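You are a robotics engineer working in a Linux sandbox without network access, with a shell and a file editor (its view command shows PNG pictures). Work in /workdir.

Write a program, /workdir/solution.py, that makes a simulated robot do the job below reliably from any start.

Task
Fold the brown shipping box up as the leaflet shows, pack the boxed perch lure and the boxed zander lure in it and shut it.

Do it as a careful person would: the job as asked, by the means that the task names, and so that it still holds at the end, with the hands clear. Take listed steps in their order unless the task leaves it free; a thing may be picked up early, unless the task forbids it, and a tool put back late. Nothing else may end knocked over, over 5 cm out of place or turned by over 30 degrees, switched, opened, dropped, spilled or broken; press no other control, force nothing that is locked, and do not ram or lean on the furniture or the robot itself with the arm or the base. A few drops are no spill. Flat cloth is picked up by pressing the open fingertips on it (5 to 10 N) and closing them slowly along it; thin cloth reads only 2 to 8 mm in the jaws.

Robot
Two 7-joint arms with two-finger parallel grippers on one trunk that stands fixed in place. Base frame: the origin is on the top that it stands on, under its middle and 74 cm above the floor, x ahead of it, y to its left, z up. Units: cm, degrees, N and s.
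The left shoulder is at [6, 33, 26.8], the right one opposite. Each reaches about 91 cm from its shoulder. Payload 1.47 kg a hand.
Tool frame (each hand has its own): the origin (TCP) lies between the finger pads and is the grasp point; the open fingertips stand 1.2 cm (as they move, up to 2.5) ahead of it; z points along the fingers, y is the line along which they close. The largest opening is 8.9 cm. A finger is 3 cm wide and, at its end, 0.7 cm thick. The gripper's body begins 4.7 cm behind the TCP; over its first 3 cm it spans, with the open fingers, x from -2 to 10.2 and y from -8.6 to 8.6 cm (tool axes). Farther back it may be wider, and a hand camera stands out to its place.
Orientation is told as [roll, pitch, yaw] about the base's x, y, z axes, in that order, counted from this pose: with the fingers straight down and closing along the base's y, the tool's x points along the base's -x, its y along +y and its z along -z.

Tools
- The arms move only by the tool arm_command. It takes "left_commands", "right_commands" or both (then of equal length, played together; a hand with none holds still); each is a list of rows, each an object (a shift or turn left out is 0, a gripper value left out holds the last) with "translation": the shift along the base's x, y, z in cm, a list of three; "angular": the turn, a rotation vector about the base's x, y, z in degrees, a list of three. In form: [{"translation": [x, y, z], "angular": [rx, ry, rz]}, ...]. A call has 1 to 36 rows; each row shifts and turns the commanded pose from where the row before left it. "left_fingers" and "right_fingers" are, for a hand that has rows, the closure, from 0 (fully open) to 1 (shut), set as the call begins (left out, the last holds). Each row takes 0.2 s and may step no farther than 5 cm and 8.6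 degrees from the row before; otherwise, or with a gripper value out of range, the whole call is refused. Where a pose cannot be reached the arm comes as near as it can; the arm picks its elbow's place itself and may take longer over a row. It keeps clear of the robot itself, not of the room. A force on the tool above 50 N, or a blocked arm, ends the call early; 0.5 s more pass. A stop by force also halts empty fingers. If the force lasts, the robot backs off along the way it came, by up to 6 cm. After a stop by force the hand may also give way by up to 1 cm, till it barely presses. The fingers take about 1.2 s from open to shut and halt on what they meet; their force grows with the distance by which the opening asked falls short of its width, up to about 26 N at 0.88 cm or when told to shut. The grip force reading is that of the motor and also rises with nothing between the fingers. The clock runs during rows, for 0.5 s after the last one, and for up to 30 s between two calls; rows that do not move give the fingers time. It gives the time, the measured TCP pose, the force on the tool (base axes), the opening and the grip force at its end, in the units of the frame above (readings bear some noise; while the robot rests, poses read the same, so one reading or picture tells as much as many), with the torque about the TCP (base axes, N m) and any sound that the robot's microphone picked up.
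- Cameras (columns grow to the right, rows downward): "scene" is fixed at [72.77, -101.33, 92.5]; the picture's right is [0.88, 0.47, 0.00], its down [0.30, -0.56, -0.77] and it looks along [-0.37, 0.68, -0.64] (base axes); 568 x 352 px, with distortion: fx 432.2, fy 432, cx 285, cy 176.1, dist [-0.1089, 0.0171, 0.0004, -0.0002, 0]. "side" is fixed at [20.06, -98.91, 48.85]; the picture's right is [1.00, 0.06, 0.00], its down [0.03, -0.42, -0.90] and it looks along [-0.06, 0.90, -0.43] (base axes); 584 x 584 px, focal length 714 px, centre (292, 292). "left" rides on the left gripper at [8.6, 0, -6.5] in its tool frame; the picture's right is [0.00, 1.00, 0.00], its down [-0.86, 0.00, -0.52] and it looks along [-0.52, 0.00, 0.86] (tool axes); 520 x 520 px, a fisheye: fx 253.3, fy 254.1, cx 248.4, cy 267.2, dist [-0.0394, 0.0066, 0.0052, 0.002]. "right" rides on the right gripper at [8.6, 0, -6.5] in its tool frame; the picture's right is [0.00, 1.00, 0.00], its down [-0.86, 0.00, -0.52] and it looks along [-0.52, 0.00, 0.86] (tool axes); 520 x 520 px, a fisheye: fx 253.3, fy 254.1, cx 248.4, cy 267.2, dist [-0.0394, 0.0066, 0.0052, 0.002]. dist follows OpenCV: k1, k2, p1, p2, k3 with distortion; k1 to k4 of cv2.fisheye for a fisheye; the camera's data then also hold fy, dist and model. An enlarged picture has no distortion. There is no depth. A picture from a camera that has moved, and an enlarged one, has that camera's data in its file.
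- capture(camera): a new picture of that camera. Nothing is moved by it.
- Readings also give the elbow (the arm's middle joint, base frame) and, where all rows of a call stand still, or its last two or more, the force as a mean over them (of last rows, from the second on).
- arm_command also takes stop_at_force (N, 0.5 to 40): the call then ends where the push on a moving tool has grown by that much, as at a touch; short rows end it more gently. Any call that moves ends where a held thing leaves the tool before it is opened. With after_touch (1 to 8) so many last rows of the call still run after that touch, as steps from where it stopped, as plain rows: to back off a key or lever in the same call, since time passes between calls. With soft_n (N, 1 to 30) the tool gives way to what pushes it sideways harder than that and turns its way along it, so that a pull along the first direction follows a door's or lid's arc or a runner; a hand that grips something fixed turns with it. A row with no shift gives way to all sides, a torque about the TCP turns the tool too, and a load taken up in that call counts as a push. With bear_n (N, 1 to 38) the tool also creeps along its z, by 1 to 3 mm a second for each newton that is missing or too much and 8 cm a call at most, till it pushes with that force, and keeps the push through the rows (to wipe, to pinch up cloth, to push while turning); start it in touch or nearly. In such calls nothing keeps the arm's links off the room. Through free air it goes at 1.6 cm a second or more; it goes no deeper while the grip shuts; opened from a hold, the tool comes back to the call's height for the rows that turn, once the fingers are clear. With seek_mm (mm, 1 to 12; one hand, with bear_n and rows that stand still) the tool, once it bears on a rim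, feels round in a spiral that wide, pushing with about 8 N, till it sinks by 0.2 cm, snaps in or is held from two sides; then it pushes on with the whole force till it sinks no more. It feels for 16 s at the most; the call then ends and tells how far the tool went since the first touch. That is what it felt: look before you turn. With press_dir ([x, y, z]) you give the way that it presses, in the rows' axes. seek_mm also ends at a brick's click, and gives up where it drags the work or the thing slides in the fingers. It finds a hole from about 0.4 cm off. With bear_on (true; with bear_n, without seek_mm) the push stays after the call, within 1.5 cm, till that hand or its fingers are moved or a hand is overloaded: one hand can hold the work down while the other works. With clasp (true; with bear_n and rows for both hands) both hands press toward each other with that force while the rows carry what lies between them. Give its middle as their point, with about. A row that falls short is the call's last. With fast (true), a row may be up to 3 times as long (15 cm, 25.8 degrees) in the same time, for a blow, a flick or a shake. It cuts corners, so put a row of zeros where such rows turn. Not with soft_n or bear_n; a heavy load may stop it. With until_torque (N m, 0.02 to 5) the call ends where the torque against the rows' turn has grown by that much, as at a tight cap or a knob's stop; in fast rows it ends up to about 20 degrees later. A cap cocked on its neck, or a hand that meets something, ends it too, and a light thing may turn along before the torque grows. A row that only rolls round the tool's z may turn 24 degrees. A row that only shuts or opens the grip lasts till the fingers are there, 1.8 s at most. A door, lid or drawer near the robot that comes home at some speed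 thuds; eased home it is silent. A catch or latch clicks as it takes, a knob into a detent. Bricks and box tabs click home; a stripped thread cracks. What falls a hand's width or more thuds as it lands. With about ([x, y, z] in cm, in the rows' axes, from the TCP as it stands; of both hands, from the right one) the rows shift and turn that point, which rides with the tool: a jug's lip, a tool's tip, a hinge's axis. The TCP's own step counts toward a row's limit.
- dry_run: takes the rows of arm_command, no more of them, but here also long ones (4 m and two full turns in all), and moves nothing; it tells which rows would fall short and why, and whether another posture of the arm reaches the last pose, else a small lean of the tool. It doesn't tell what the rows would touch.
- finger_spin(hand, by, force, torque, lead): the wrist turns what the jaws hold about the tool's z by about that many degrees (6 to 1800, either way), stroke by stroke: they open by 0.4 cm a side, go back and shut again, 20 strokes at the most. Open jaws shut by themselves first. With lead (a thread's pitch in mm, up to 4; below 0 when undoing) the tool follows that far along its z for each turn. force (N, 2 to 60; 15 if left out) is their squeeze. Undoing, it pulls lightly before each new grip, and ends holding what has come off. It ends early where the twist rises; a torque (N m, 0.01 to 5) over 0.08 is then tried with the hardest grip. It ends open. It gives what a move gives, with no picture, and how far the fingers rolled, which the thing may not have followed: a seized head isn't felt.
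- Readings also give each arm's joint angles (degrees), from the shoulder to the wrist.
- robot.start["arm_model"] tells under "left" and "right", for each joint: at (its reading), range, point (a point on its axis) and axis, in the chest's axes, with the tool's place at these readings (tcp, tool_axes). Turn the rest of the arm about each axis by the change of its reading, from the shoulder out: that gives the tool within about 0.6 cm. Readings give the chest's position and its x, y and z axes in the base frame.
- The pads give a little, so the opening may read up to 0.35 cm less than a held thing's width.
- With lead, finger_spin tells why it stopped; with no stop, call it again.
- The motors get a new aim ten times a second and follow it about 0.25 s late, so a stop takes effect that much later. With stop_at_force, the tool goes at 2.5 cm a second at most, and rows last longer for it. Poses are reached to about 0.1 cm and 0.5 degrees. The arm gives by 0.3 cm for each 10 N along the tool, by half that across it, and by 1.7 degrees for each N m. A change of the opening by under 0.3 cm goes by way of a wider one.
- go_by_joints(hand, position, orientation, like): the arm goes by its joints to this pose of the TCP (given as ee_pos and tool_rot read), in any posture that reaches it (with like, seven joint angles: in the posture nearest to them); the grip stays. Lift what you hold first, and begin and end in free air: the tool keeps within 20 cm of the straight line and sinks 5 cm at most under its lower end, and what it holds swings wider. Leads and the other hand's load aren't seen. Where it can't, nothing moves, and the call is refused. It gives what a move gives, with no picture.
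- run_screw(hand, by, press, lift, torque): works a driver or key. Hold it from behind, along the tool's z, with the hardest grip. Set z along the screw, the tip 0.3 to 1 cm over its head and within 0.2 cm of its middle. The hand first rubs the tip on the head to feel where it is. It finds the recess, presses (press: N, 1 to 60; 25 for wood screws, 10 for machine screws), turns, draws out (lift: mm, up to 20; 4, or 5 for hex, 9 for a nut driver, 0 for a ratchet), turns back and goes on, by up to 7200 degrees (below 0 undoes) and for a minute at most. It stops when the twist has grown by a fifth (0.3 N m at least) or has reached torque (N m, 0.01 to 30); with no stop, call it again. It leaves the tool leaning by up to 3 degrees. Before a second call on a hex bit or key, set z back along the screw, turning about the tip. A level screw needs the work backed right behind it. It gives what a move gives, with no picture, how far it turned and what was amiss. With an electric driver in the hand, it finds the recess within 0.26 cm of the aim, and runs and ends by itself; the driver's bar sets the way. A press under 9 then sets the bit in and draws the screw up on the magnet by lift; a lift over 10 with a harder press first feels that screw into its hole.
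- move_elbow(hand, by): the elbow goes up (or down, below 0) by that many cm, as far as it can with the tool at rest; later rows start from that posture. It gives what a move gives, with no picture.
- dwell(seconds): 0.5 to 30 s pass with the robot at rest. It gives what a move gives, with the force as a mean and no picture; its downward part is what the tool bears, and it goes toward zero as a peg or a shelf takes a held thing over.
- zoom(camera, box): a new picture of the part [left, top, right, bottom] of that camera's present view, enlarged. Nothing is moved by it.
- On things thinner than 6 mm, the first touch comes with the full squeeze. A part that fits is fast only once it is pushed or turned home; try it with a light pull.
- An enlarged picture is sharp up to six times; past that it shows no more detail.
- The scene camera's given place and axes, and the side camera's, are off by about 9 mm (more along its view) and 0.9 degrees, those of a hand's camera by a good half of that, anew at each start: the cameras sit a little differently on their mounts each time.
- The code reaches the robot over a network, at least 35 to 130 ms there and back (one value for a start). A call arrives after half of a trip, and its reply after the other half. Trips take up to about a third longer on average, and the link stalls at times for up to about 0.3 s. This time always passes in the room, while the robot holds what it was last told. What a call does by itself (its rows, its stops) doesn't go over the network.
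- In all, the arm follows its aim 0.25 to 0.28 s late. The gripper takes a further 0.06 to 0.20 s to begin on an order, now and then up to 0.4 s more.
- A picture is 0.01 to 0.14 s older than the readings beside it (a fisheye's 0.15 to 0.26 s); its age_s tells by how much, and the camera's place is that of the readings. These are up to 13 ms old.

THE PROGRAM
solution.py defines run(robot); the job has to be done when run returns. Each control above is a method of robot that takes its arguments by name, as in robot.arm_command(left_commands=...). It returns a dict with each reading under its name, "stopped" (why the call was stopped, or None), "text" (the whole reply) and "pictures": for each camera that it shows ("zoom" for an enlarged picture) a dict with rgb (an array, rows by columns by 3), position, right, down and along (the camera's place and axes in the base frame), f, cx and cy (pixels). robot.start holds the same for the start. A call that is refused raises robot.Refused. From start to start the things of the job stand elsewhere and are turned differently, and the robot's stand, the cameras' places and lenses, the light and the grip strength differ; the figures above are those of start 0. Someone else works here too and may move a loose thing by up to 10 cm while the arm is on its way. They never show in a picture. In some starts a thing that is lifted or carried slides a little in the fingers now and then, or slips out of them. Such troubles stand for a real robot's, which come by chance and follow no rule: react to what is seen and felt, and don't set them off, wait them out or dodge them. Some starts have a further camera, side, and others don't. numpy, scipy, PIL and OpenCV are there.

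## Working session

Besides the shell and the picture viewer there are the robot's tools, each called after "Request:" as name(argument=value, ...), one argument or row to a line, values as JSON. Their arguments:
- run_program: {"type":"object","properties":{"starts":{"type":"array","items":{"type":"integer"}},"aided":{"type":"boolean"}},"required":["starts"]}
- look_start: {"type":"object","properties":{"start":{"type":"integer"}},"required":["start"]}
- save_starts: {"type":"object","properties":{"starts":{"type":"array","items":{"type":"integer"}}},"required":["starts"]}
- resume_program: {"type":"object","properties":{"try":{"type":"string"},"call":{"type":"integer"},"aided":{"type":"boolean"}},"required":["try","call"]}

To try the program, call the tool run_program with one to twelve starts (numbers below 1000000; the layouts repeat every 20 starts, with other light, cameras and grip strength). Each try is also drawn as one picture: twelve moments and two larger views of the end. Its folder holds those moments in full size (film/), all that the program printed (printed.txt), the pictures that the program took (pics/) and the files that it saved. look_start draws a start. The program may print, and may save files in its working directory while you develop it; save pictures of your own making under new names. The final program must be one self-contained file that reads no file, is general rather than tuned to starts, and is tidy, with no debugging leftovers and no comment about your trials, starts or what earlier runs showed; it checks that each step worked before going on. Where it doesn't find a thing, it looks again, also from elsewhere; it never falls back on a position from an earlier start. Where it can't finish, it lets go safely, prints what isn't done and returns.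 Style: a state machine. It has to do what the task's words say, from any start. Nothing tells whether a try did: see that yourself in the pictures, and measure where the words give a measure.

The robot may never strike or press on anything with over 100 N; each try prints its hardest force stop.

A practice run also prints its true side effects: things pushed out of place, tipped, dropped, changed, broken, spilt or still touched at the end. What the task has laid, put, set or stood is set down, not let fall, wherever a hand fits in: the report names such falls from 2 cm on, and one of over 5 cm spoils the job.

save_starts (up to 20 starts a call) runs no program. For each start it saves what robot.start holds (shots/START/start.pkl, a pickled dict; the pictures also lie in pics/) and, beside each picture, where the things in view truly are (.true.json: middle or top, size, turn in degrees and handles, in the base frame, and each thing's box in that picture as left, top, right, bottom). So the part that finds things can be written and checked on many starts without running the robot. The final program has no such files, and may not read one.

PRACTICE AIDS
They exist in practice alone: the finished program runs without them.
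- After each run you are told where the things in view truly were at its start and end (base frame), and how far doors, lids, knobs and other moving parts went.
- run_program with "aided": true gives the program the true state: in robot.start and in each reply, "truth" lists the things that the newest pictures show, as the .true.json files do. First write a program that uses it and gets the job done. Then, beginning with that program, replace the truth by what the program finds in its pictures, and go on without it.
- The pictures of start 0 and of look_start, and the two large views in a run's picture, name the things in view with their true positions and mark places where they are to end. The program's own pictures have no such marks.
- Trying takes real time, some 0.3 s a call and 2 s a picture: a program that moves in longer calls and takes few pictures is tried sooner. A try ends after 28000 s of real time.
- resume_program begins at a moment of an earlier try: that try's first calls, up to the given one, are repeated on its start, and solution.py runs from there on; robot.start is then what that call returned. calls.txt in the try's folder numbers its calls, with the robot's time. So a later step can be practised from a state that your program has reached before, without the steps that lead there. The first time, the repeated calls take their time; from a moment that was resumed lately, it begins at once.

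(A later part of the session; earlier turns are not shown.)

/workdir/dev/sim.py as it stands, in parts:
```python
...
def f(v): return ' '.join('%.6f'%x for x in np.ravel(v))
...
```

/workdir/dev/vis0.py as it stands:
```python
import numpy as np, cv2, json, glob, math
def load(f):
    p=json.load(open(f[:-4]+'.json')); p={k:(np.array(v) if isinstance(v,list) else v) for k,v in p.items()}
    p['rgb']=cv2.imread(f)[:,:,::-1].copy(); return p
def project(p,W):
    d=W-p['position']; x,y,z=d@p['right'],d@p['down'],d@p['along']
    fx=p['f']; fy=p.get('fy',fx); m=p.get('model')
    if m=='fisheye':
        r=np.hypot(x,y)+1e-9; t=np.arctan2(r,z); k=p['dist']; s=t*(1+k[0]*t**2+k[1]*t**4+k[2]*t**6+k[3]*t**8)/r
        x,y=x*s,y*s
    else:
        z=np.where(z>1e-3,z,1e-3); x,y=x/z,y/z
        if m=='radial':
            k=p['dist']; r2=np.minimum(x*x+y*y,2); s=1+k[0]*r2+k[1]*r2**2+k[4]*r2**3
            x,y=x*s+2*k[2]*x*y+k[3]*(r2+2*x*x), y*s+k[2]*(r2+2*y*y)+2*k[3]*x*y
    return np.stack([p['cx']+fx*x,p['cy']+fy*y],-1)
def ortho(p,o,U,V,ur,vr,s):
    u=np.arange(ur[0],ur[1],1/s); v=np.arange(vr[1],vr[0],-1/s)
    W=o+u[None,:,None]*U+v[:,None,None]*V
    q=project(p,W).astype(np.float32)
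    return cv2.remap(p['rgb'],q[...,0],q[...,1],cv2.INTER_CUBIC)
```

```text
truly, at the start (base frame, cm): brown shipping box middle [33.1, 11.2, 0.2], turned 95.0 degrees; boxed perch lure middle [35.6, 51.5, 1.9], turned 107.0 degrees; brown shipping box inside top [33.0, 11.2, 0.3], turned 95.0 degrees; boxed zander lure middle [27.4, 48.9, 1.9], turned 107.0 degrees; brown shipping box left front ear middle [43.4, -0.4, 0.2], turned to -0.0 degrees (shut 90.0, open 0.0); order board middle [28.2, 49.1, 0.6], turned 107.0 degrees; brown shipping box wall top middle [46.2, 12.3, 0.2], turned to -0.0 degrees (shut 90.0, open 0.0); brown shipping box front wall middle [42.8, 12.0, 0.2], turned to -0.0 degrees (shut 90.0, open 0.0); brown shipping box inner wall middle [49.5, 12.6, 0.2], turned to -0.0 degrees (shut 90.0, open 0.0); brown shipping box left side middle [34.2, -1.2, 0.2], turned to -0.0 degrees (shut 90.0, open 0.0); brown shipping box right front ear middle [41.3, 24.4, 0.2], turned to -0.0 degrees (shut 90.0, open 0.0); boxed roach lure middle [19.2, 46.3, 1.9], turned 107.0 degrees; brown shipping box right side middle [32.1, 23.6, 0.2], turned to -0.0 degrees (shut 90.0, open 0.0); brown shipping box left back ear middle [25.0, -2.0, 0.2], turned to 0.0 degrees (shut 90.0, open 0.0); brown shipping box back wall middle [23.4, 10.3, 0.2], turned to -0.0 degrees (shut 90.0, open 0.0); brown shipping box right back ear middle [22.8, 22.8, 0.2], turned to 0.0 degrees (shut 90.0, open 0.0)
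truly, at the end (base frame, cm): brown shipping box middle [33.1, 11.2, 0.2], turned 95.0 degrees; boxed perch lure middle [35.6, 51.5, 1.9], turned 107.0 degrees; brown shipping box inside top [33.0, 11.2, 0.3], turned 95.0 degrees; boxed zander lure middle [27.4, 48.9, 1.9], turned 107.0 degrees; brown shipping box right side middle [32.1, 23.6, 0.2], turned to -0.0 degrees (shut 90.0, open 0.0); brown shipping box back wall middle [23.4, 10.3, 0.2], turned to -0.0 degrees (shut 90.0, open 0.0); brown shipping box right back ear middle [22.8, 22.8, 0.2], turned to 0.0 degrees (shut 90.0, open 0.0); brown shipping box front wall middle [42.8, 12.0, 0.2], turned to -0.0 degrees (shut 90.0, open 0.0); brown shipping box right front ear middle [41.3, 24.4, 0.2], turned to -0.0 degrees (shut 90.0, open 0.0); brown shipping box left side middle [34.2, -1.2, 0.2], turned to -0.0 degrees (shut 90.0, open 0.0); brown shipping box left back ear middle [25.0, -2.0, 0.2], turned to 0.0 degrees (shut 90.0, open 0.0); brown shipping box wall top middle [46.2, 12.3, 0.2], turned to -0.0 degrees (shut 90.0, open 0.0); brown shipping box lid middle [14.3, 9.6, 0.2], turned to -0.0 degrees (shut 90.0, open 0.0); brown shipping box inner wall middle [49.5, 12.6, 0.2], turned to -0.0 degrees (shut 90.0, open 0.0); brown shipping box right lid wing middle [13.0, 20.7, 0.2], turned to 0.0 degrees (shut 90.0, open 0.0); brown shipping box left front ear middle [43.4, -0.4, 0.2], turned to -0.0 degrees (shut 90.0, open 0.0)
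truly, parts that move: brown shipping box left front ear turns from 90 (shut) to 0 (open) degrees: -0 at the start, -0 to -0 on the way, -0 at the end; brown shipping box wall top turns from 90 (shut) to 0 (open) degrees: -0 at the start, -0 to -0 on the way, -0 at the end; brown shipping box front wall turns from 90 (shut) to 0 (open) degrees: -0 at the start, -0 to -0 on the way, -0 at the end; brown shipping box inner wall turns from 90 (shut) to 0 (open) degrees: -0 at the start, -0 to -0 on the way, -0 at the end; brown shipping box left side turns from 90 (shut) to 0 (open) degrees: -0 at the start, -0 to -0 on the way, -0 at the end; brown shipping box right front ear turns from 90 (shut) to 0 (open) degrees: -0 at the start, -0 to -0 on the way, -0 at the end; brown shipping box right side turns from 90 (shut) to 0 (open) degrees: -0 at the start, -0 to -0 on the way, -0 at the end; brown shipping box left back ear turns from 90 (shut) to 0 (open) degrees: 0 at the start, 0 to 0 on the way, 0 at the end
left 1 [ -0.68649437 -37.37274712  20.39039024 133.23417899  12.31536636
  82.54004882  14.14683092] 5.097541135775353
right 1 [ -0.68649437 -37.37274712  20.39039024 133.23417899  12.31536636
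  82.54004882  14.14683092] 3.151734737786785
left 1 [ -26.03848151  -24.75538669   36.30884101  121.73519853   28.95575827
  103.13104423 -148.84507188] 6.800000000000001
right 1 [ -26.03848151  -24.75538669   36.30884101  121.73519853   28.95575827
  103.13104423 -148.84507188] 6.800000000000001
15.6 []

start 16: the program ran to its end; ended at 14 s after 8 calls; force stops 0; side effects: none; picture: runs/044_start16/film.png
truly, at the start (base frame, cm): brown shipping box middle [16.7, -14.1, 0.2], turned -20.0 degrees; boxed perch lure middle [8.6, -69.3, 1.9], turned -14.0 degrees; brown shipping box inside top [16.7, -14.0, 0.3], turned -20.0 degrees; boxed zander lure middle [10.6, -61.0, 1.9], turned -14.0 degrees; shipping box leaflet middle [51.6, -13.6, 13.3], turned -86.0 degrees; brown shipping box right lid wing middle [33.9, 0.1, 0.2], turned to 0.0 degrees (shut 90.0, open 0.0); order board middle [10.5, -61.7, 0.6], turned -14.0 degrees; boxed roach lure middle [12.7, -52.6, 1.9], turned -14.0 degrees; brown shipping box right back ear middle [31.6, -9.8, 0.2], turned to 0.0 degrees (shut 90.0, open 0.0); brown shipping box lid flap middle [26.3, 11.8, 0.2], turned to -0.0 degrees (shut 90.0, open 0.0); brown shipping box lid middle [23.3, 3.6, 0.2], turned to -0.0 degrees (shut 90.0, open 0.0); brown shipping box right side middle [28.4, -18.4, 0.2], turned to -0.0 degrees (shut 90.0, open 0.0); brown shipping box back wall middle [20.1, -5.0, 0.2], turned to -0.0 degrees (shut 90.0, open 0.0)
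truly, at the end (base frame, cm): brown shipping box middle [16.7, -14.1, 0.2], turned -20.0 degrees; boxed perch lure middle [8.6, -69.3, 1.9], turned -14.0 degrees; brown shipping box inside top [16.7, -14.0, 0.3], turned -20.0 degrees; boxed zander lure middle [10.6, -61.0, 1.9], turned -14.0 degrees; shipping box leaflet middle [51.6, -13.6, 13.3], turned -86.0 degrees; brown shipping box right side middle [28.4, -18.4, 0.2], turned to -0.0 degrees (shut 90.0, open 0.0); brown shipping box right back ear middle [31.6, -9.8, 0.2], turned to 0.0 degrees (shut 90.0, open 0.0); brown shipping box lid flap middle [26.3, 11.8, 0.2], turned to -0.0 degrees (shut 90.0, open 0.0); brown shipping box right front ear middle [25.1, -27.1, 0.2], turned to -0.0 degrees (shut 90.0, open 0.0); brown shipping box lid middle [23.3, 3.6, 0.2], turned to -0.0 degrees (shut 90.0, open 0.0); brown shipping box back wall middle [20.1, -5.0, 0.2], turned to -0.0 degrees (shut 90.0, open 0.0); brown shipping box right lid wing middle [33.9, 0.1, 0.2], turned to 0.0 degrees (shut 90.0, open 0.0); brown shipping box front wall middle [13.3, -23.2, 0.2], turned to -0.0 degrees (shut 90.0, open 0.0); brown shipping box left lid wing middle [12.9, 7.8, 0.2], turned to 0.0 degrees (shut 90.0, open 0.0); brown shipping box wall top middle [12.1, -26.4, 0.2], turned to 0.0 degrees (shut 90.0, open 0.0); brown shipping box inner wall middle [11.0, -29.5, 0.2], turned to 0.0 degrees (shut 90.0, open 0.0)
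truly, parts that move: brown shipping box right lid wing turns from 90 (shut) to 0 (open) degrees: 0 at the start, 0 to 0 on the way, 0 at the end; brown shipping box right back ear turns from 90 (shut) to 0 (open) degrees: 0 at the start, 0 to 0 on the way, 0 at the end; brown shipping box lid flap turns from 90 (shut) to 0 (open) degrees: -0 at the start, -0 to -0 on the way, -0 at the end; brown shipping box lid turns from 90 (shut) to 0 (open) degrees: -0 at the start, -0 to -0 on the way, -0 at the end; brown shipping box right side turns from 90 (shut) to 0 (open) degrees: -0 at the start, -0 to -0 on the way, -0 at the end; brown shipping box back wall turns from 90 (shut) to 0 (open) degrees: -0 at the start, -0 to -0 on the way, -0 at the end; brown shipping box left lid wing turns from 90 (shut) to 0 (open) degrees: 0 at the start, 0 to 0 on the way, 0 at the end; brown shipping box left back ear turns from 90 (shut) to 0 (open) degrees: 0 at the start, 0 to 0 on the way, 0 at the end
left 1 [-18.51500299 -42.87991268  31.89504197 132.52760906  21.12515463
  86.01103846   4.45971813] 6.223667625438168
right 1 [ -0.68649437 -37.37274712  20.39039024 133.23417899  12.31536636
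  82.54004882  14.14683092] 6.800000000000001
left 1 [ -26.03848151  -24.75538669   36.30884101  121.73519853   28.95575827
  103.13104423 -148.84507188] 6.800000000000001
right 1 [ -26.03848151  -24.75538669   36.30884101  121.73519853   28.95575827
  103.13104423 -148.84507188] 6.800000000000001
14.1 []

start 17: the program ran to its end; ended at 16 s after 8 calls; force stops 0; side effects: none; picture: runs/044_start17/film.png
truly, at the start (base frame, cm): brown shipping box middle [18.7, 4.0, 0.2], turned 140.0 degrees; boxed perch lure middle [36.3, 44.1, 1.9], turned 76.0 degrees; brown shipping box inside top [18.6, 3.8, 0.3], turned 140.0 degrees; boxed zander lure middle [27.9, 46.1, 1.9], turned 76.0 degrees; brown shipping box left front ear middle [34.2, 3.0, 0.2], turned to -0.0 degrees (shut 90.0, open 0.0); order board middle [28.7, 45.9, 0.6], turned 76.0 degrees; brown shipping box left side middle [28.3, -4.1, 0.2], turned to -0.0 degrees (shut 90.0, open 0.0); boxed roach lure middle [19.6, 48.1, 1.9], turned 76.0 degrees; brown shipping box inner wall middle [29.3, 16.5, 0.2], turned to 0.0 degrees (shut 90.0, open 0.0); brown shipping box wall top middle [27.2, 14.0, 0.2], turned to 0.0 degrees (shut 90.0, open 0.0); brown shipping box front wall middle [25.0, 11.4, 0.2], turned to -0.0 degrees (shut 90.0, open 0.0); brown shipping box left back ear middle [22.3, -11.1, 0.2], turned to 0.0 degrees (shut 90.0, open 0.0); brown shipping box right front ear middle [15.2, 19.1, 0.2], turned to -0.0 degrees (shut 90.0, open 0.0)
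truly, at the end (base frame, cm): brown shipping box middle [18.7, 4.0, 0.2], turned 140.0 degrees; boxed perch lure middle [36.3, 44.1, 1.9], turned 76.0 degrees; brown shipping box inside top [18.6, 3.8, 0.3], turned 140.0 degrees; boxed zander lure middle [27.9, 46.1, 1.9], turned 76.0 degrees; brown shipping box inner wall middle [29.3, 16.5, 0.2], turned to 0.0 degrees (shut 90.0, open 0.0); brown shipping box wall top middle [27.2, 14.0, 0.2], turned to 0.0 degrees (shut 90.0, open 0.0); brown shipping box front wall middle [25.0, 11.4, 0.2], turned to -0.0 degrees (shut 90.0, open 0.0); brown shipping box left back ear middle [22.3, -11.1, 0.2], turned to 0.0 degrees (shut 90.0, open 0.0); brown shipping box left side middle [28.3, -4.1, 0.2], turned to -0.0 degrees (shut 90.0, open 0.0); brown shipping box left front ear middle [34.2, 3.0, 0.2], turned to -0.0 degrees (shut 90.0, open 0.0); brown shipping box right front ear middle [15.2, 19.1, 0.2], turned to -0.0 degrees (shut 90.0, open 0.0); brown shipping box left lid wing middle [14.9, -17.9, 0.2], turned to 0.0 degrees (shut 90.0, open 0.0); brown shipping box back wall middle [12.5, -3.5, 0.2], turned to -0.0 degrees (shut 90.0, open 0.0); brown shipping box right side middle [9.2, 12.0, 0.2], turned to -0.0 degrees (shut 90.0, open 0.0); brown shipping box lid middle [6.5, -10.5, 0.2], turned to -0.0 degrees (shut 90.0, open 0.0); brown shipping box right back ear middle [3.2, 4.9, 0.2], turned to 0.0 degrees (shut 90.0, open 0.0)
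truly, parts that move: brown shipping box left front ear turns from 90 (shut) to 0 (open) degrees: -0 at the start, -0 to -0 on the way, -0 at the end; brown shipping box left side turns from 90 (shut) to 0 (open) degrees: -0 at the start, -0 to -0 on the way, -0 at the end; brown shipping box inner wall turns from 90 (shut) to 0 (open) degrees: 0 at the start, 0 to 0 on the way, 0 at the end; brown shipping box wall top turns from 90 (shut) to 0 (open) degrees: 0 at the start, 0 to 0 on the way, 0 at the end; brown shipping box front wall turns from 90 (shut) to 0 (open) degrees: -0 at the start, -0 to -0 on the way, -0 at the end; brown shipping box left back ear turns from 90 (shut) to 0 (open) degrees: 0 at the start, 0 to 0 on the way, 0 at the end; brown shipping box right front ear turns from 90 (shut) to 0 (open) degrees: -0 at the start, -0 to -0 on the way, -0 at the end; brown shipping box right side turns from 90 (shut) to 0 (open) degrees: -0 at the start, -0 to -0 on the way, -0 at the end
left 1 [ -0.68649437 -37.37274712  20.39039024 133.23417899  12.31536636
  82.54004882  14.14683092] 3.151734737786785
right 1 [ -0.68649437 -37.37274712  20.39039024 133.23417899  12.31536636
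  82.54004882  14.14683092] 3.151734737786785
left 1 [ -26.03848151  -24.75538669   36.30884101  121.73519853   28.95575827
  103.13104423 -148.84507188] 6.800000000000001
right 1 [ -26.03848151  -24.75538669   36.30884101  121.73519853   28.95575827
  103.13104423 -148.84507188] 6.800000000000001
15.6 []

start 18: the program ran to its end; ended at 14 s after 8 calls; force stops 0; side effects: none; picture: runs/044_start18/film.png
truly, at the start (base frame, cm): brown shipping box middle [3.8, 13.5, 0.2], turned 173.0 degrees; boxed perch lure middle [11.0, 49.7, 1.9], turned 27.0 degrees; brown shipping box inside top [3.8, 13.4, 0.3], turned 173.0 degrees; boxed zander lure middle [7.1, 57.4, 1.9], turned 27.0 degrees; boxed roach lure middle [3.2, 65.0, 1.9], turned 27.0 degrees; order board middle [7.5, 56.6, 0.6], turned 27.0 degrees; brown shipping box left side middle [16.2, 12.1, 0.2], turned to -0.0 degrees (shut 90.0, open 0.0); brown shipping box left back ear middle [15.1, 2.9, 0.2], turned to 0.0 degrees (shut 90.0, open 0.0); brown shipping box left front ear middle [17.2, 21.3, 0.2], turned to -0.0 degrees (shut 90.0, open 0.0); brown shipping box left lid wing middle [12.6, -6.9, 0.2], turned to 0.0 degrees (shut 90.0, open 0.0)
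truly, at the end (base frame, cm): brown shipping box middle [3.8, 13.5, 0.2], turned 173.0 degrees; boxed perch lure middle [11.0, 49.7, 1.9], turned 27.0 degrees; brown shipping box inside top [3.8, 13.4, 0.3], turned 173.0 degrees; boxed zander lure middle [7.1, 57.4, 1.9], turned 27.0 degrees; brown shipping box left front ear middle [17.2, 21.3, 0.2], turned to -0.0 degrees (shut 90.0, open 0.0); brown shipping box left side middle [16.2, 12.1, 0.2], turned to -0.0 degrees (shut 90.0, open 0.0); brown shipping box left lid wing middle [12.6, -6.9, 0.2], turned to 0.0 degrees (shut 90.0, open 0.0); brown shipping box left back ear middle [15.1, 2.9, 0.2], turned to 0.0 degrees (shut 90.0, open 0.0); brown shipping box front wall middle [4.9, 23.2, 0.2], turned to -0.0 degrees (shut 90.0, open 0.0); brown shipping box wall top middle [5.3, 26.6, 0.2], turned to 0.0 degrees (shut 90.0, open 0.0); brown shipping box inner wall middle [5.7, 29.9, 0.2], turned to 0.0 degrees (shut 90.0, open 0.0); brown shipping box lid flap middle [0.6, -13.9, 0.2], turned to -0.0 degrees (shut 90.0, open 0.0); brown shipping box back wall middle [2.6, 3.9, 0.2], turned to -0.0 degrees (shut 90.0, open 0.0); brown shipping box lid middle [1.6, -5.3, 0.2], turned to -0.0 degrees (shut 90.0, open 0.0)
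truly, parts that move: brown shipping box left side turns from 90 (shut) to 0 (open) degrees: -0 at the start, -0 to -0 on the way, -0 at the end; brown shipping box left back ear turns from 90 (shut) to 0 (open) degrees: 0 at the start, 0 to 0 on the way, 0 at the end; brown shipping box left front ear turns from 90 (shut) to 0 (open) degrees: -0 at the start, -0 to -0 on the way, -0 at the end; brown shipping box left lid wing turns from 90 (shut) to 0 (open) degrees: 0 at the start, 0 to 0 on the way, 0 at the end; brown shipping box front wall turns from 90 (shut) to 0 (open) degrees: -0 at the start, -0 to -0 on the way, -0 at the end; brown shipping box wall top turns from 90 (shut) to 0 (open) degrees: 0 at the start, 0 to 0 on the way, 0 at the end; brown shipping box inner wall turns from 90 (shut) to 0 (open) degrees: 0 at the start, 0 to 0 on the way, 0 at the end; brown shipping box back wall turns from 90 (shut) to 0 (open) degrees: -0 at the start, -0 to -0 on the way, -0 at the end
left 1 [ -0.68649437 -37.37274712  20.39039024 133.23417899  12.31536636
  82.54004882  14.14683092] 3.0837314675976604
right 1 [ -0.68649437 -37.37274712  20.39039024 133.23417899  12.31536636
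  82.54004882  14.14683092] 3.151734737786785
left 1 [ -26.03848151  -24.75538669   36.30884101  121.73519853   28.95575827
  103.13104423 -148.84507188] 6.800000000000001
right 1 [ -26.03848151  -24.75538669   36.30884101  121.73519853   28.95575827
  103.13104423 -148.84507188] 6.800000000000001
14.2 []

start 19: the program ran to its end; ended at 16 s after 8 calls; force stops 0; side effects: none; picture: runs/044_start19/film.png
truly, at the start (base frame, cm): brown shipping box middle [16.3, 13.5, 0.2], turned 70.0 degrees; boxed perch lure middle [5.4, 50.8, 1.9], turned -95.0 degrees; brown shipping box inside top [16.1, 13.6, 0.3], turned 70.0 degrees; boxed zander lure middle [13.9, 50.0, 1.9], turned -95.0 degrees; brown shipping box inner wall middle [31.8, 8.0, 0.2], turned to -0.0 degrees (shut 90.0, open 0.0); brown shipping box wall top middle [28.6, 9.1, 0.2], turned to -0.0 degrees (shut 90.0, open 0.0); brown shipping box front wall middle [25.4, 10.2, 0.2], turned to -0.0 degrees (shut 90.0, open 0.0); brown shipping box right front ear middle [29.2, 22.1, 0.2], turned to -0.0 degrees (shut 90.0, open 0.0); boxed roach lure middle [22.5, 49.2, 1.9], turned -95.0 degrees; brown shipping box left front ear middle [20.8, -1.3, 0.2], turned to -0.0 degrees (shut 90.0, open 0.0); brown shipping box right side middle [20.5, 25.3, 0.2], turned to -0.0 degrees (shut 90.0, open 0.0); order board middle [13.1, 50.1, 0.6], turned -95.0 degrees; brown shipping box left side middle [12.1, 1.8, 0.2], turned to -0.0 degrees (shut 90.0, open 0.0)
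truly, at the end (base frame, cm): brown shipping box middle [16.3, 13.5, 0.2], turned 70.0 degrees; boxed perch lure middle [5.4, 50.8, 1.9], turned -95.0 degrees; brown shipping box inside top [16.1, 13.6, 0.3], turned 70.0 degrees; boxed zander lure middle [13.9, 50.0, 1.9], turned -95.0 degrees; brown shipping box right front ear middle [29.2, 22.1, 0.2], turned to -0.0 degrees (shut 90.0, open 0.0); brown shipping box wall top middle [28.6, 9.1, 0.2], turned to -0.0 degrees (shut 90.0, open 0.0); brown shipping box inner wall middle [31.8, 8.0, 0.2], turned to -0.0 degrees (shut 90.0, open 0.0); brown shipping box front wall middle [25.4, 10.2, 0.2], turned to -0.0 degrees (shut 90.0, open 0.0); brown shipping box right side middle [20.5, 25.3, 0.2], turned to -0.0 degrees (shut 90.0, open 0.0); brown shipping box left front ear middle [20.8, -1.3, 0.2], turned to -0.0 degrees (shut 90.0, open 0.0); brown shipping box right back ear middle [11.8, 28.4, 0.2], turned to 0.0 degrees (shut 90.0, open 0.0); brown shipping box left side middle [12.1, 1.8, 0.2], turned to -0.0 degrees (shut 90.0, open 0.0); brown shipping box back wall middle [7.1, 16.8, 0.2], turned to -0.0 degrees (shut 90.0, open 0.0); brown shipping box left back ear middle [3.3, 5.0, 0.2], turned to 0.0 degrees (shut 90.0, open 0.0)
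truly, parts that move: brown shipping box inner wall turns from 90 (shut) to 0 (open) degrees: -0 at the start, -0 to -0 on the way, -0 at the end; brown shipping box wall top turns from 90 (shut) to 0 (open) degrees: -0 at the start, -0 to -0 on the way, -0 at the end; brown shipping box front wall turns from 90 (shut) to 0 (open) degrees: -0 at the start, -0 to -0 on the way, -0 at the end; brown shipping box right front ear turns from 90 (shut) to 0 (open) degrees: -0 at the start, -0 to -0 on the way, -0 at the end; brown shipping box left front ear turns from 90 (shut) to 0 (open) degrees: -0 at the start, -0 to -0 on the way, -0 at the end; brown shipping box right side turns from 90 (shut) to 0 (open) degrees: -0 at the start, -0 to -0 on the way, -0 at the end; brown shipping box left side turns from 90 (shut) to 0 (open) degrees: -0 at the start, -0 to -0 on the way, -0 at the end; brown shipping box right back ear turns from 90 (shut) to 0 (open) degrees: 0 at the start, 0 to 0 on the way, 0 at the end
left 1 [ -0.68649437 -37.37274712  20.39039024 133.23417899  12.31536636
  82.54004882  14.14683092] 6.32157180861873
right 1 [ -0.68649437 -37.37274712  20.39039024 133.23417899  12.31536636
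  82.54004882  14.14683092] 3.151734737786785
left 1 [ -26.03848151  -24.75538669   36.30884101  121.73519853   28.95575827
  103.13104423 -148.84507188] 6.800000000000001
right 1 [ -26.03848151  -24.75538669   36.30884101  121.73519853   28.95575827
  103.13104423 -148.84507188] 6.800000000000001
15.4 []
```

```bash
cd /workdir; ls runs/043_start0/pics | head -50; ls runs/044_start10/pics; cat runs/043_start0/calls.txt | cut -c1-200
```

```text
000_left.json
000_left.png
000_right.json
000_right.png
000_scene.json
000_scene.png
000_side.json
000_side.png
006_left.json
006_left.png
007_right.json
007_right.png
011_left.json
011_left.png
012_right.json
012_right.png
000_left.json
000_left.png
000_right.json
000_right.png
000_scene.json
000_scene.png
000_side.json
000_side.png
004_left.json
004_left.png
005_right.json
005_right.png
009_left.json
009_left.png
010_right.json
010_right.png
1 2.8 s go_by_joints
2 4.7 s go_by_joints
3 7.4 s go_by_joints
4 9.5 s go_by_joints
5 9.5 s capture
6 9.6 s capture
7 13.1 s go_by_joints
8 17.1 s go_by_joints
9 17.1 s capture
10 17.2 s capture
```

```bash
cd /workdir; cat > dev/survey.py <<'E'
import sys; sys.path.insert(0,'/workdir/dev')
from vis0 import *
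from lay import truth
def folder(n): return f'/workdir/runs/04{3 if n<10 else 4}_start{n}/pics'
def pics(n): return [(f.split('/')[-1][:-4],load(f)) for f in sorted(glob.glob(folder(n)+'/*.png'))]
if __name__=='__main__':
    rows=[]
    for n in map(int,sys.argv[1:]):
        P=[p for k,p in pics(n) if not k.startswith('000')]
        rows.append(np.hstack([cv2.resize(p['rgb'][:,:,::-1],(400,400),interpolation=cv2.INTER_AREA) for p in P]))
    cv2.imwrite('/workdir/tmp/a.png',np.vstack(rows))
E
python3 dev/survey.py 0 5 10 18; cat runs/043_start0/pics/006_left.json
```

```text
{"position": [41.59, 18.86, 37.88], "right": [0.002, -1.0, -0.003], "down": [-0.8551, -0.0032, 0.5185], "along": [-0.5185, 0.0016, -0.8551], "f": 253.3, "cx": 248.4, "cy": 267.2, "fy": 254.1, "dist": [-0.0394, 0.0066, 0.0052, 0.002], "model": "fisheye", "age_s": 0.195}
```

View /workdir/tmp/a.png

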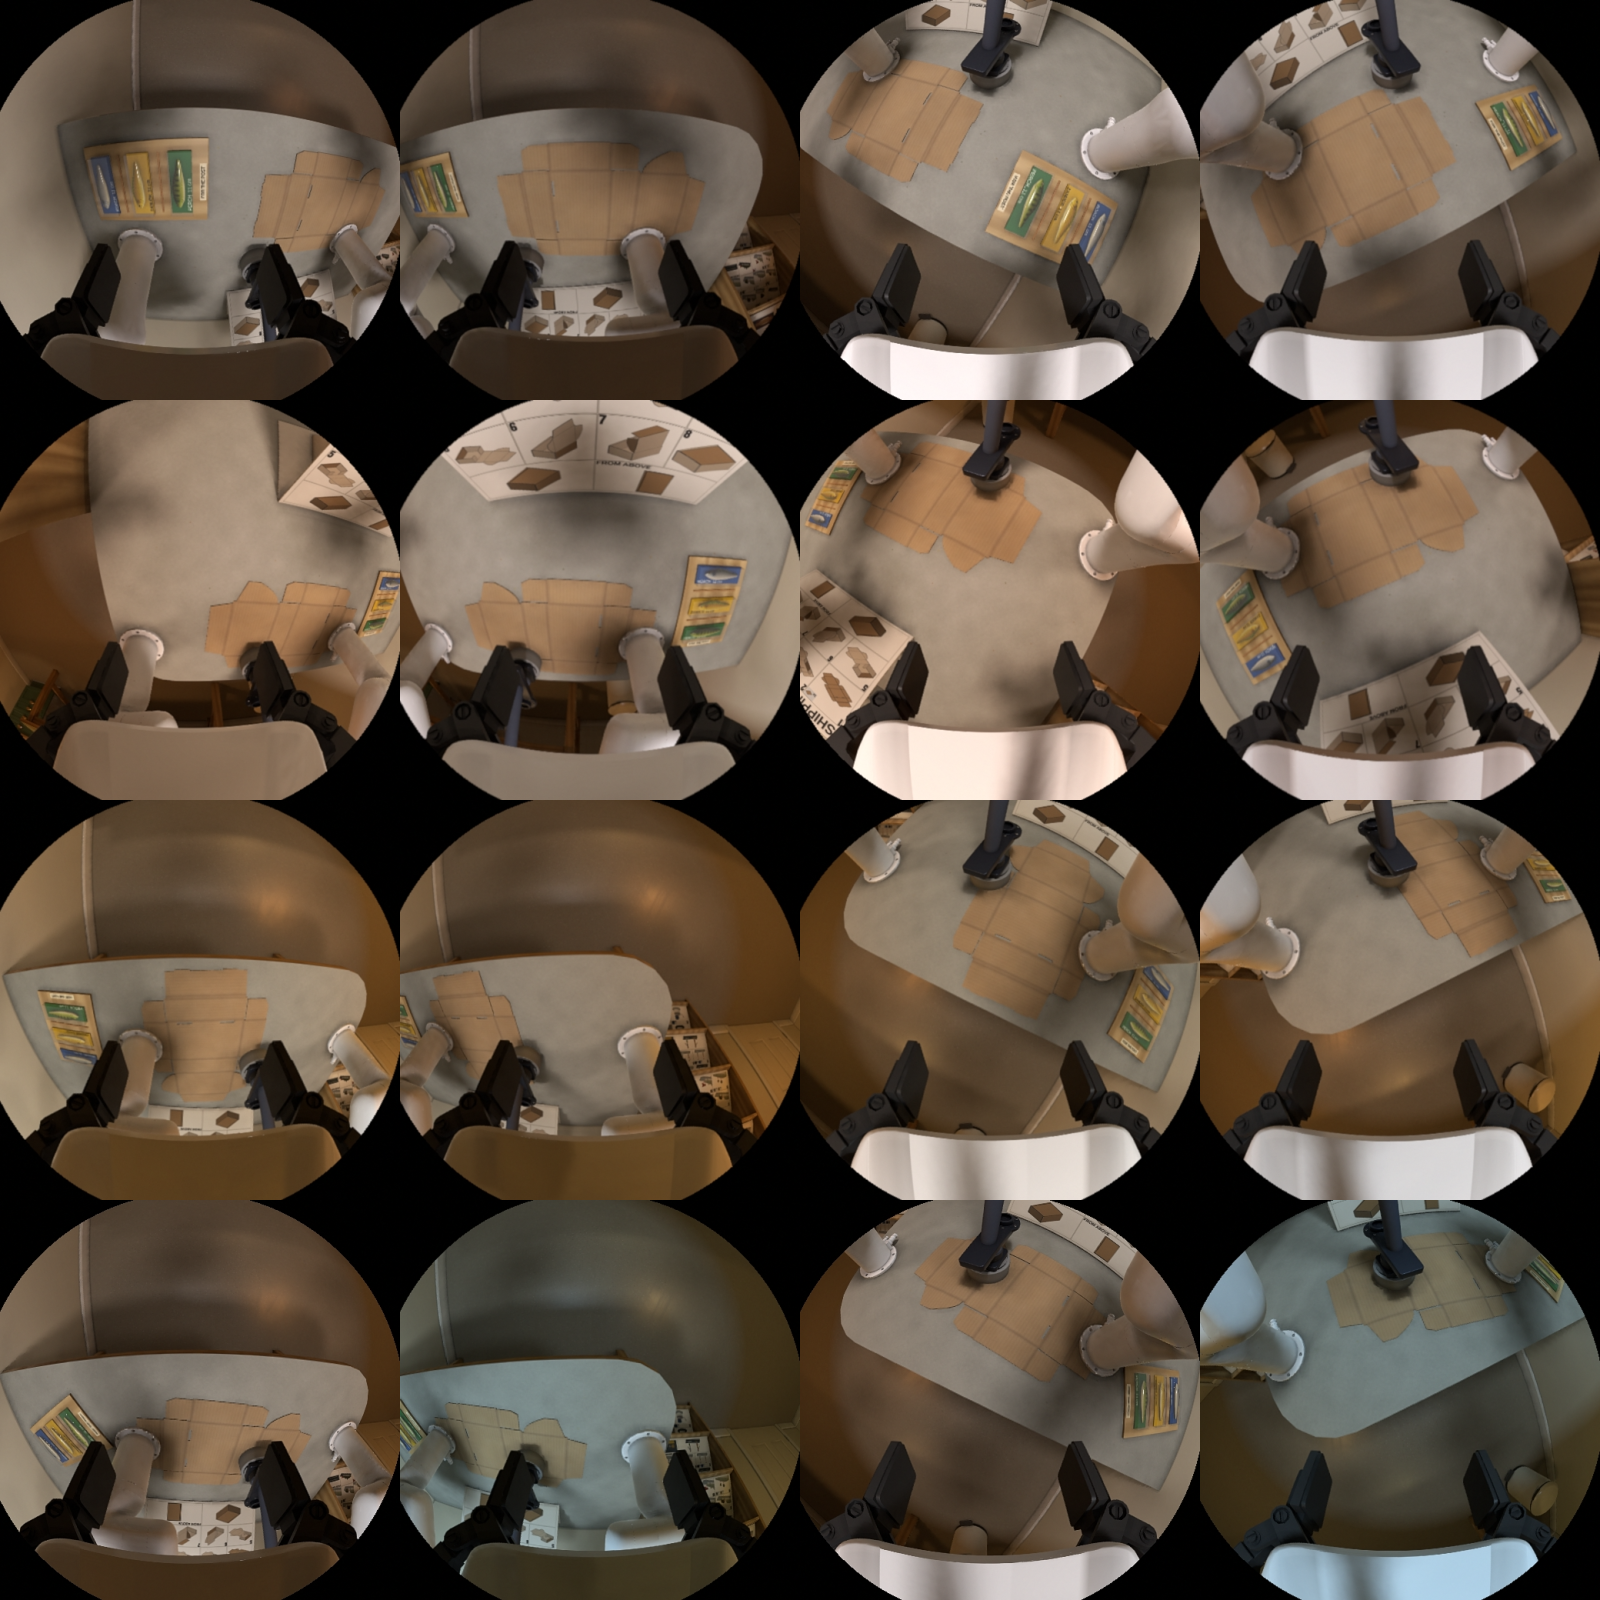

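```bash
cd /workdir; cat > dev/v1.py <<'E'
from survey import *
rows=[]
for n in map(int,sys.argv[1:]):
    P=[p for k,p in pics(n) if not k.startswith('000')]
    row=[]
    for p in P:
        im=ortho(p,np.zeros(3),np.array([0,-1.,0]),np.array([1.,0,0]),(-80,80),(-30,70),2.5).astype(np.float32)
        L=np.log(cv2.GaussianBlur(im,(0,0),1)+4); d=L[...,0]-L[...,2]
        ref=np.percentile(d[100:175,120:280],25)
        v=np.clip((d-ref+.2)/1.0,0,1); row.append(cv2.applyColorMap((v*255).astype('u1'),cv2.COLORMAP_TURBO))
    rows.append(np.hstack(row))
cv2.imwrite('/workdir/tmp/a.png',np.vstack(rows))
E
cd dev; python3 v1.py 0 5 10 18 14 7
```

```text
(no output)
```

View /workdir/tmp/a.png

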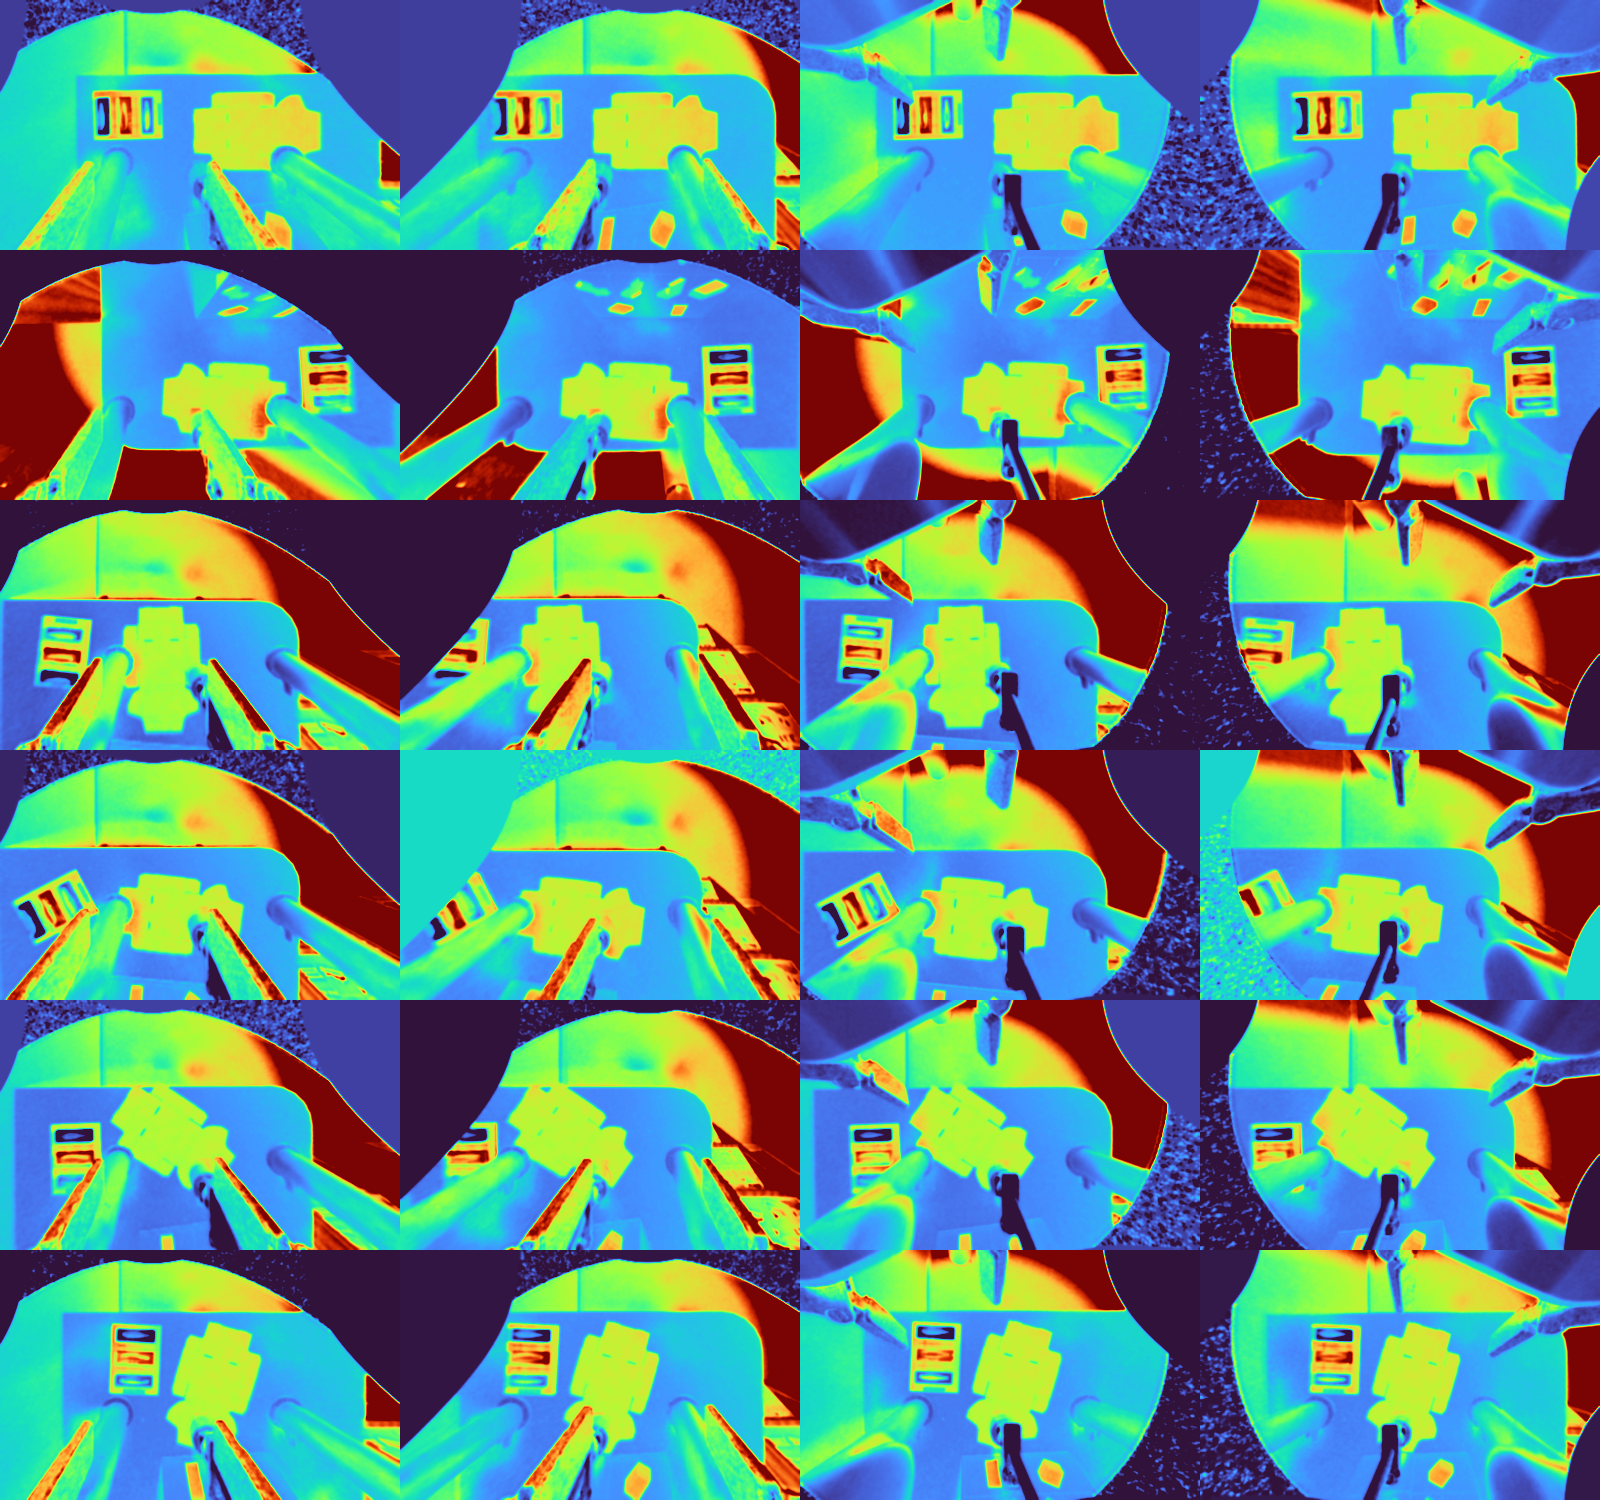

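```bash
cd /workdir; for r in 018 027 029 037 039 040; do echo $r $(ls runs/${r}_start15/pics | grep -E 'left|right' | grep png | tr '\n' ' '); done; cat dev/f2.py dev/f5.py
```

```text
018 000_left.png 000_right.png
027 219_left.png
029
037
039
040
def lift(w,h,hinge,out,L,top,dwell=4,push=12,snap=lambda t:None):
    """edge lift of a flat panel; hinge point (u,v), out direction (u,v), panel length L"""
    b=w.b; O=w.D(*out,0); H=w.P(*hinge,0)
    R=frame_zx(-Z,O); tip=A(0,0,2.42)-1.55*R.T@O
    at=lambda r,z:(H+O*r+Z*z-R@tip,R)
    cur=lambda:((b.cmd[h][0]+R@tip-H)@O,(b.cmd[h][0]+R@tip)[2])
    def st(t): w.log(t,h,tip); b.look(); b.state(); snap(t)
    b.goto(h,*at(L+1.5,10)); b.move({h:[at(L+0.8,0.6)]},fingers={h:1},hold=2)
    b.move({h:[at(L+0.8,-0.3)]},step=0.1,stop_at_force=2); w.log('down',h,tip)
    b.move({h:[at(L-0.2,cur()[1]-0.03)]},step=0.2,hold=2); w.log('edge',h,tip)
    for i in range(4):
        f=b.force(h)@O
        if f>push: break
        b.by(h,-O*np.clip((push+2-f)/25,0.1,0.4),step=0.2,hold=2); w.log('edge',h,tip)
    r=cur()[0]; arc=lambda a,r:at(r*cs(a)[0],0.05+r*cs(a)[1])
    b.move({h:[arc(a,r) for a in np.arange(2,21,2)]+[arc(a,r+0.2*(a-20)/25) for a in np.arange(22.5,46,2.5)]},hold=6); st('a45')
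    e=r+0.3
    b.move({h:[at(e-0.7,4.6),at(e+0.6,3.5),at(e+0.6,0.5),at(e*cs(15)[0]-0.2,0.5)]},step=0.8,hold=1); st('rel')
    b.move({h:[at((e-0.2)*cs(a)[0],0.5+(e-0.2)*(cs(a)[1]-cs(15)[1])) for a in np.arange(18,52,3)]}); st('a51')
    arc=lambda a,r=4.3:at(r*cs(a)[0]+0.15*cs(a)[1],0.15+r*cs(a)[1]-0.15*cs(a)[0])
    b.move({h:[at(2.8,3.9),at(1.5,4.2)]+[arc(a) for a in np.linspace(90,top,8)]},step=0.7)
    b.note(b.r.dwell(seconds=dwell)); st('top')
    b.move({h:[arc(a) for a in np.linspace(top,80,6)]+[at(2.5,5),at(2.5,10)]},step=1.5)
    return at
def front(b,w,snap=lambda t:None,top=160):
    h='left'; g='right'
    hold2(w,g,-0.5,3.5,rot(w.U,-12)@frame_zx(-Z,w.V))
    at=lift(w,h,(0,-13.1),(0,-1),6.3,top,push=8,snap=snap)
    def st(t): w.log(t,h); b.look(); b.state(); snap(t)
    ap=lambda d,z:at(d-6.45,z)
    b.move({h:[ap(8.5,8),ap(7.4,1),ap(7.4,0.15),ap(6.3,0.15)]},step=0.8,hold=1); st('apex')
    b.move({h:[ap(6.3*cs(a)[0],0.15+6.0*cs(a)[1]) for a in np.arange(3,40,3)]}); st('a39')
    b.move({h:[ap(3.5,4.3),ap(1.5,4.3),ap(0.1,4.3)]},step=0.6); b.note(b.r.dwell(seconds=3)); st('a90')
    b.move({h:[ap(5.5,4),ap(5.5,12)]},step=2); st('back')
def roll(b,w,snap=lambda t:None,lean=35,o=5):
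    h='left'
    def st(t): w.log(t,h); b.look(); b.state(); snap(t)
    def at(v,z,a,o=o):
        R=rot(w.U,a)@frame_zx(-Z,w.U); tip=A(0,0,tip_ahead(o))+R.T@rot(w.U,a)@(-w.V)*o/2
        return w.P(5,v-6.65,z)-R@tip,R
    b.goto(h,*at(-7,10,lean)); b.move({h:[at(-5,5.5,lean)]},fingers={h:1-o/8.9},hold=3); 
    b.move({h:[at(-4.2,4.4,lean)]},step=1); st('on')
    b.move({h:[at(-2,4.8,lean-4),at(-0.15,4.8,lean-10)]},step=0.6); st('up')
    b.move({h:[at(-0.15,4.5,10)]},step=0.6,turn=3); st('rot')
    b.move({h:[at(-0.15,3.0,0)]},step=0.6,turn=3); st('down')
    for oo in(3.5,2.0,0.6):
        b.move({h:[at(-0.15,2.6,0,max(oo,1.0))]},fingers={h:1-oo/8.9},step=0.4,hold=3); st('pinch')
    b.move({h:[at(-0.15,2.6,0,1)]},fingers={h:1-3/8.9},hold=3); b.by(h,8*Z); st('free')
def ear(w,h,su,sv,top=154,dwell=4,snap=lambda t:None,lean=22,z=0.7):
    b=w.b; R=rot(w.U,-sv*lean)@frame_zx(-Z,su*w.U); tip=A(0,0,2.42)+R.T@rot(w.U,-sv*lean)@(-sv*w.V)*0.68
    at=lambda u,v,z=z:(w.P(su*u,sv*v,z+1.36*cs(lean)[1])-R@tip,R)
    def st(t): w.log(t,h); b.look(); b.state(); snap(t)
    end=lambda a,r=4.3:at(9.4-r*cs(a)[1]+0.15*cs(a)[0]-1.55,6.3+r*cs(a)[0]+0.15*cs(a)[1])
    b.move({h:[at(16.5,9.5,8.5)]},step=3); b.move({h:[at(16.5,9.5)]},step=2.5)
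    b.move({h:[at(12,10.2),at(10,10.4),at(8.2,9.9),at(6.8,8.6),end(90)]},step=1.0); st('e1')
    b.move({h:[end(a) for a in np.linspace(100,top,6)]},step=1.0)
    b.note(b.r.dwell(seconds=dwell)); st('ear')
    b.move({h:[end(a) for a in np.linspace(top,80,6)]+[at(4.5,8.5,8.5)]},step=1.4); st('rel')
def stage1(b,w,snap=lambda t:None):
    hand={1:'left',-1:'right'}
    def holder(sg):
        out=sg*w.U; hold2(w,hand[-sg],-sg*5,0,rot(np.cross(Z,out),-10)@frame_zx(-Z,-out))
    holder(1); lift(w,'left',(9.4,0),(1,0),6.1,158); w.rise('right',12); w.upd('side')
    holder(-1); lift(w,'right',(-9.4,0),(-1,0),6.1,158); w.upd('side')
    
    ear(w,'right',-1,1,snap=snap); ear(w,'right',-1,-1,snap=snap); b.to('right',w.P(-14,0,14)); w.rise('left',12); b.to('left',w.P(14,0,14)); w.upd('ears')
    holder(1); b.grip('left',1); ear(w,'left',1,1); ear(w,'left',1,-1); b.to('left',w.P(12,-16,14)); w.rise('right',14); w.upd('ears')
def catch(w,h,hinge,out,L,push):
    b=w.b; O=w.D(*out,0); H=w.P(*hinge,0)
    R=frame_zx(-Z,O); tip=A(0,0,2.42)-1.55*R.T@O
    def at(r,z,lean=0):
        Q=rot(np.cross(Z,O),lean)@R
        return H+O*r+Z*z-Q@tip,Q
    cur=lambda:((b.cmd[h][0]+R@tip-H)@O,(b.cmd[h][0]+R@tip)[2])
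    def st(t): w.log(t,h,tip); b.look(); b.state()
    b.goto(h,*at(L+1.5,10)); b.move({h:[at(L+0.8,0.6)]},fingers={h:1},hold=2)
    b.move({h:[at(L+0.8,-0.9)]},step=0.1,stop_at_force=2); w.log('down',h,tip); z0=cur()[1]
    b.move({h:[at(L-0.2,z0-0.03)]},step=0.2,hold=2); w.log('edge',h,tip)
    for i in range(4):
        f=b.force(h)@O
        if f>push-1.5: break
        b.by(h,-O*np.clip((push-f)/25,0.1,0.5),step=0.2,hold=2); w.log('edge',h,tip)
    r=cur()[0]
    return at,st,lambda a,d=0:at((r+d)*cs(a)[0]+0.15*cs(a)[1],z0+0.15+(r+d)*cs(a)[1]-0.15*cs(a)[0])
def lift5(w,h,hinge,out,L,top,dwell=4,push=12):
    b=w.b; at,st,arc=catch(w,h,hinge,out,L,push); r2=0.7*L
    b.move({h:[arc(a) for a in np.r_[2:25:2.]]},hold=2); st('a24')
    b.move({h:[arc(a,0.25*(a-24)/32) for a in np.r_[27:57:3.]]},hold=2); st('a56')
    arc=lambda a,l=0:at(r2*cs(a)[0]+0.15*cs(a)[1],0.15+r2*cs(a)[1]-0.15*cs(a)[0],l)
    b.move({h:[at(0.45*L,0.72*L),at(0.25*L,r2),arc(90)]+[arc(a,8*(a-90)/(top-90)) for a in np.linspace(100,top,7)]},step=0.6)
    b.note(b.r.dwell(seconds=dwell)); st('top')
    b.move({h:[arc(a) for a in np.linspace(top-10,80,6)]+[at(2.5,5),at(2.5,10)]},step=1.5); st('rel')
def back5(w,h,lid=45):
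    b=w.b; at,st,arc=catch(w,h,(0,6.65),(0,1),18.55,7)
    d=lambda a:-0.5*min(a,45)/45
    b.move({h:[arc(a,d(a)) for a in np.r_[1:11:1.,11.5:26:1.5]]},hold=2); st('a25')
    b.move({h:[arc(a,d(a)) for a in np.r_[27:42:2.]]},hold=2); st('a41')
    b.move({h:[arc(a,d(a)) for a in np.r_[43:60:2.]]},hold=2); st('a59')
    b.move({h:[at(8,14.3),at(5,14.3),at(2,14.5)]},step=0.8,hold=2); st('a80')
    b.move({h:[at(-0.3,14.5)]},step=0.8,hold=2); st('a90')
    b.note(b.r.dwell(seconds=4)); st('dw')
    b.move({h:[at(6,14),at(14,12),at(14,24)]},step=2,hold=2); st('rel')
```

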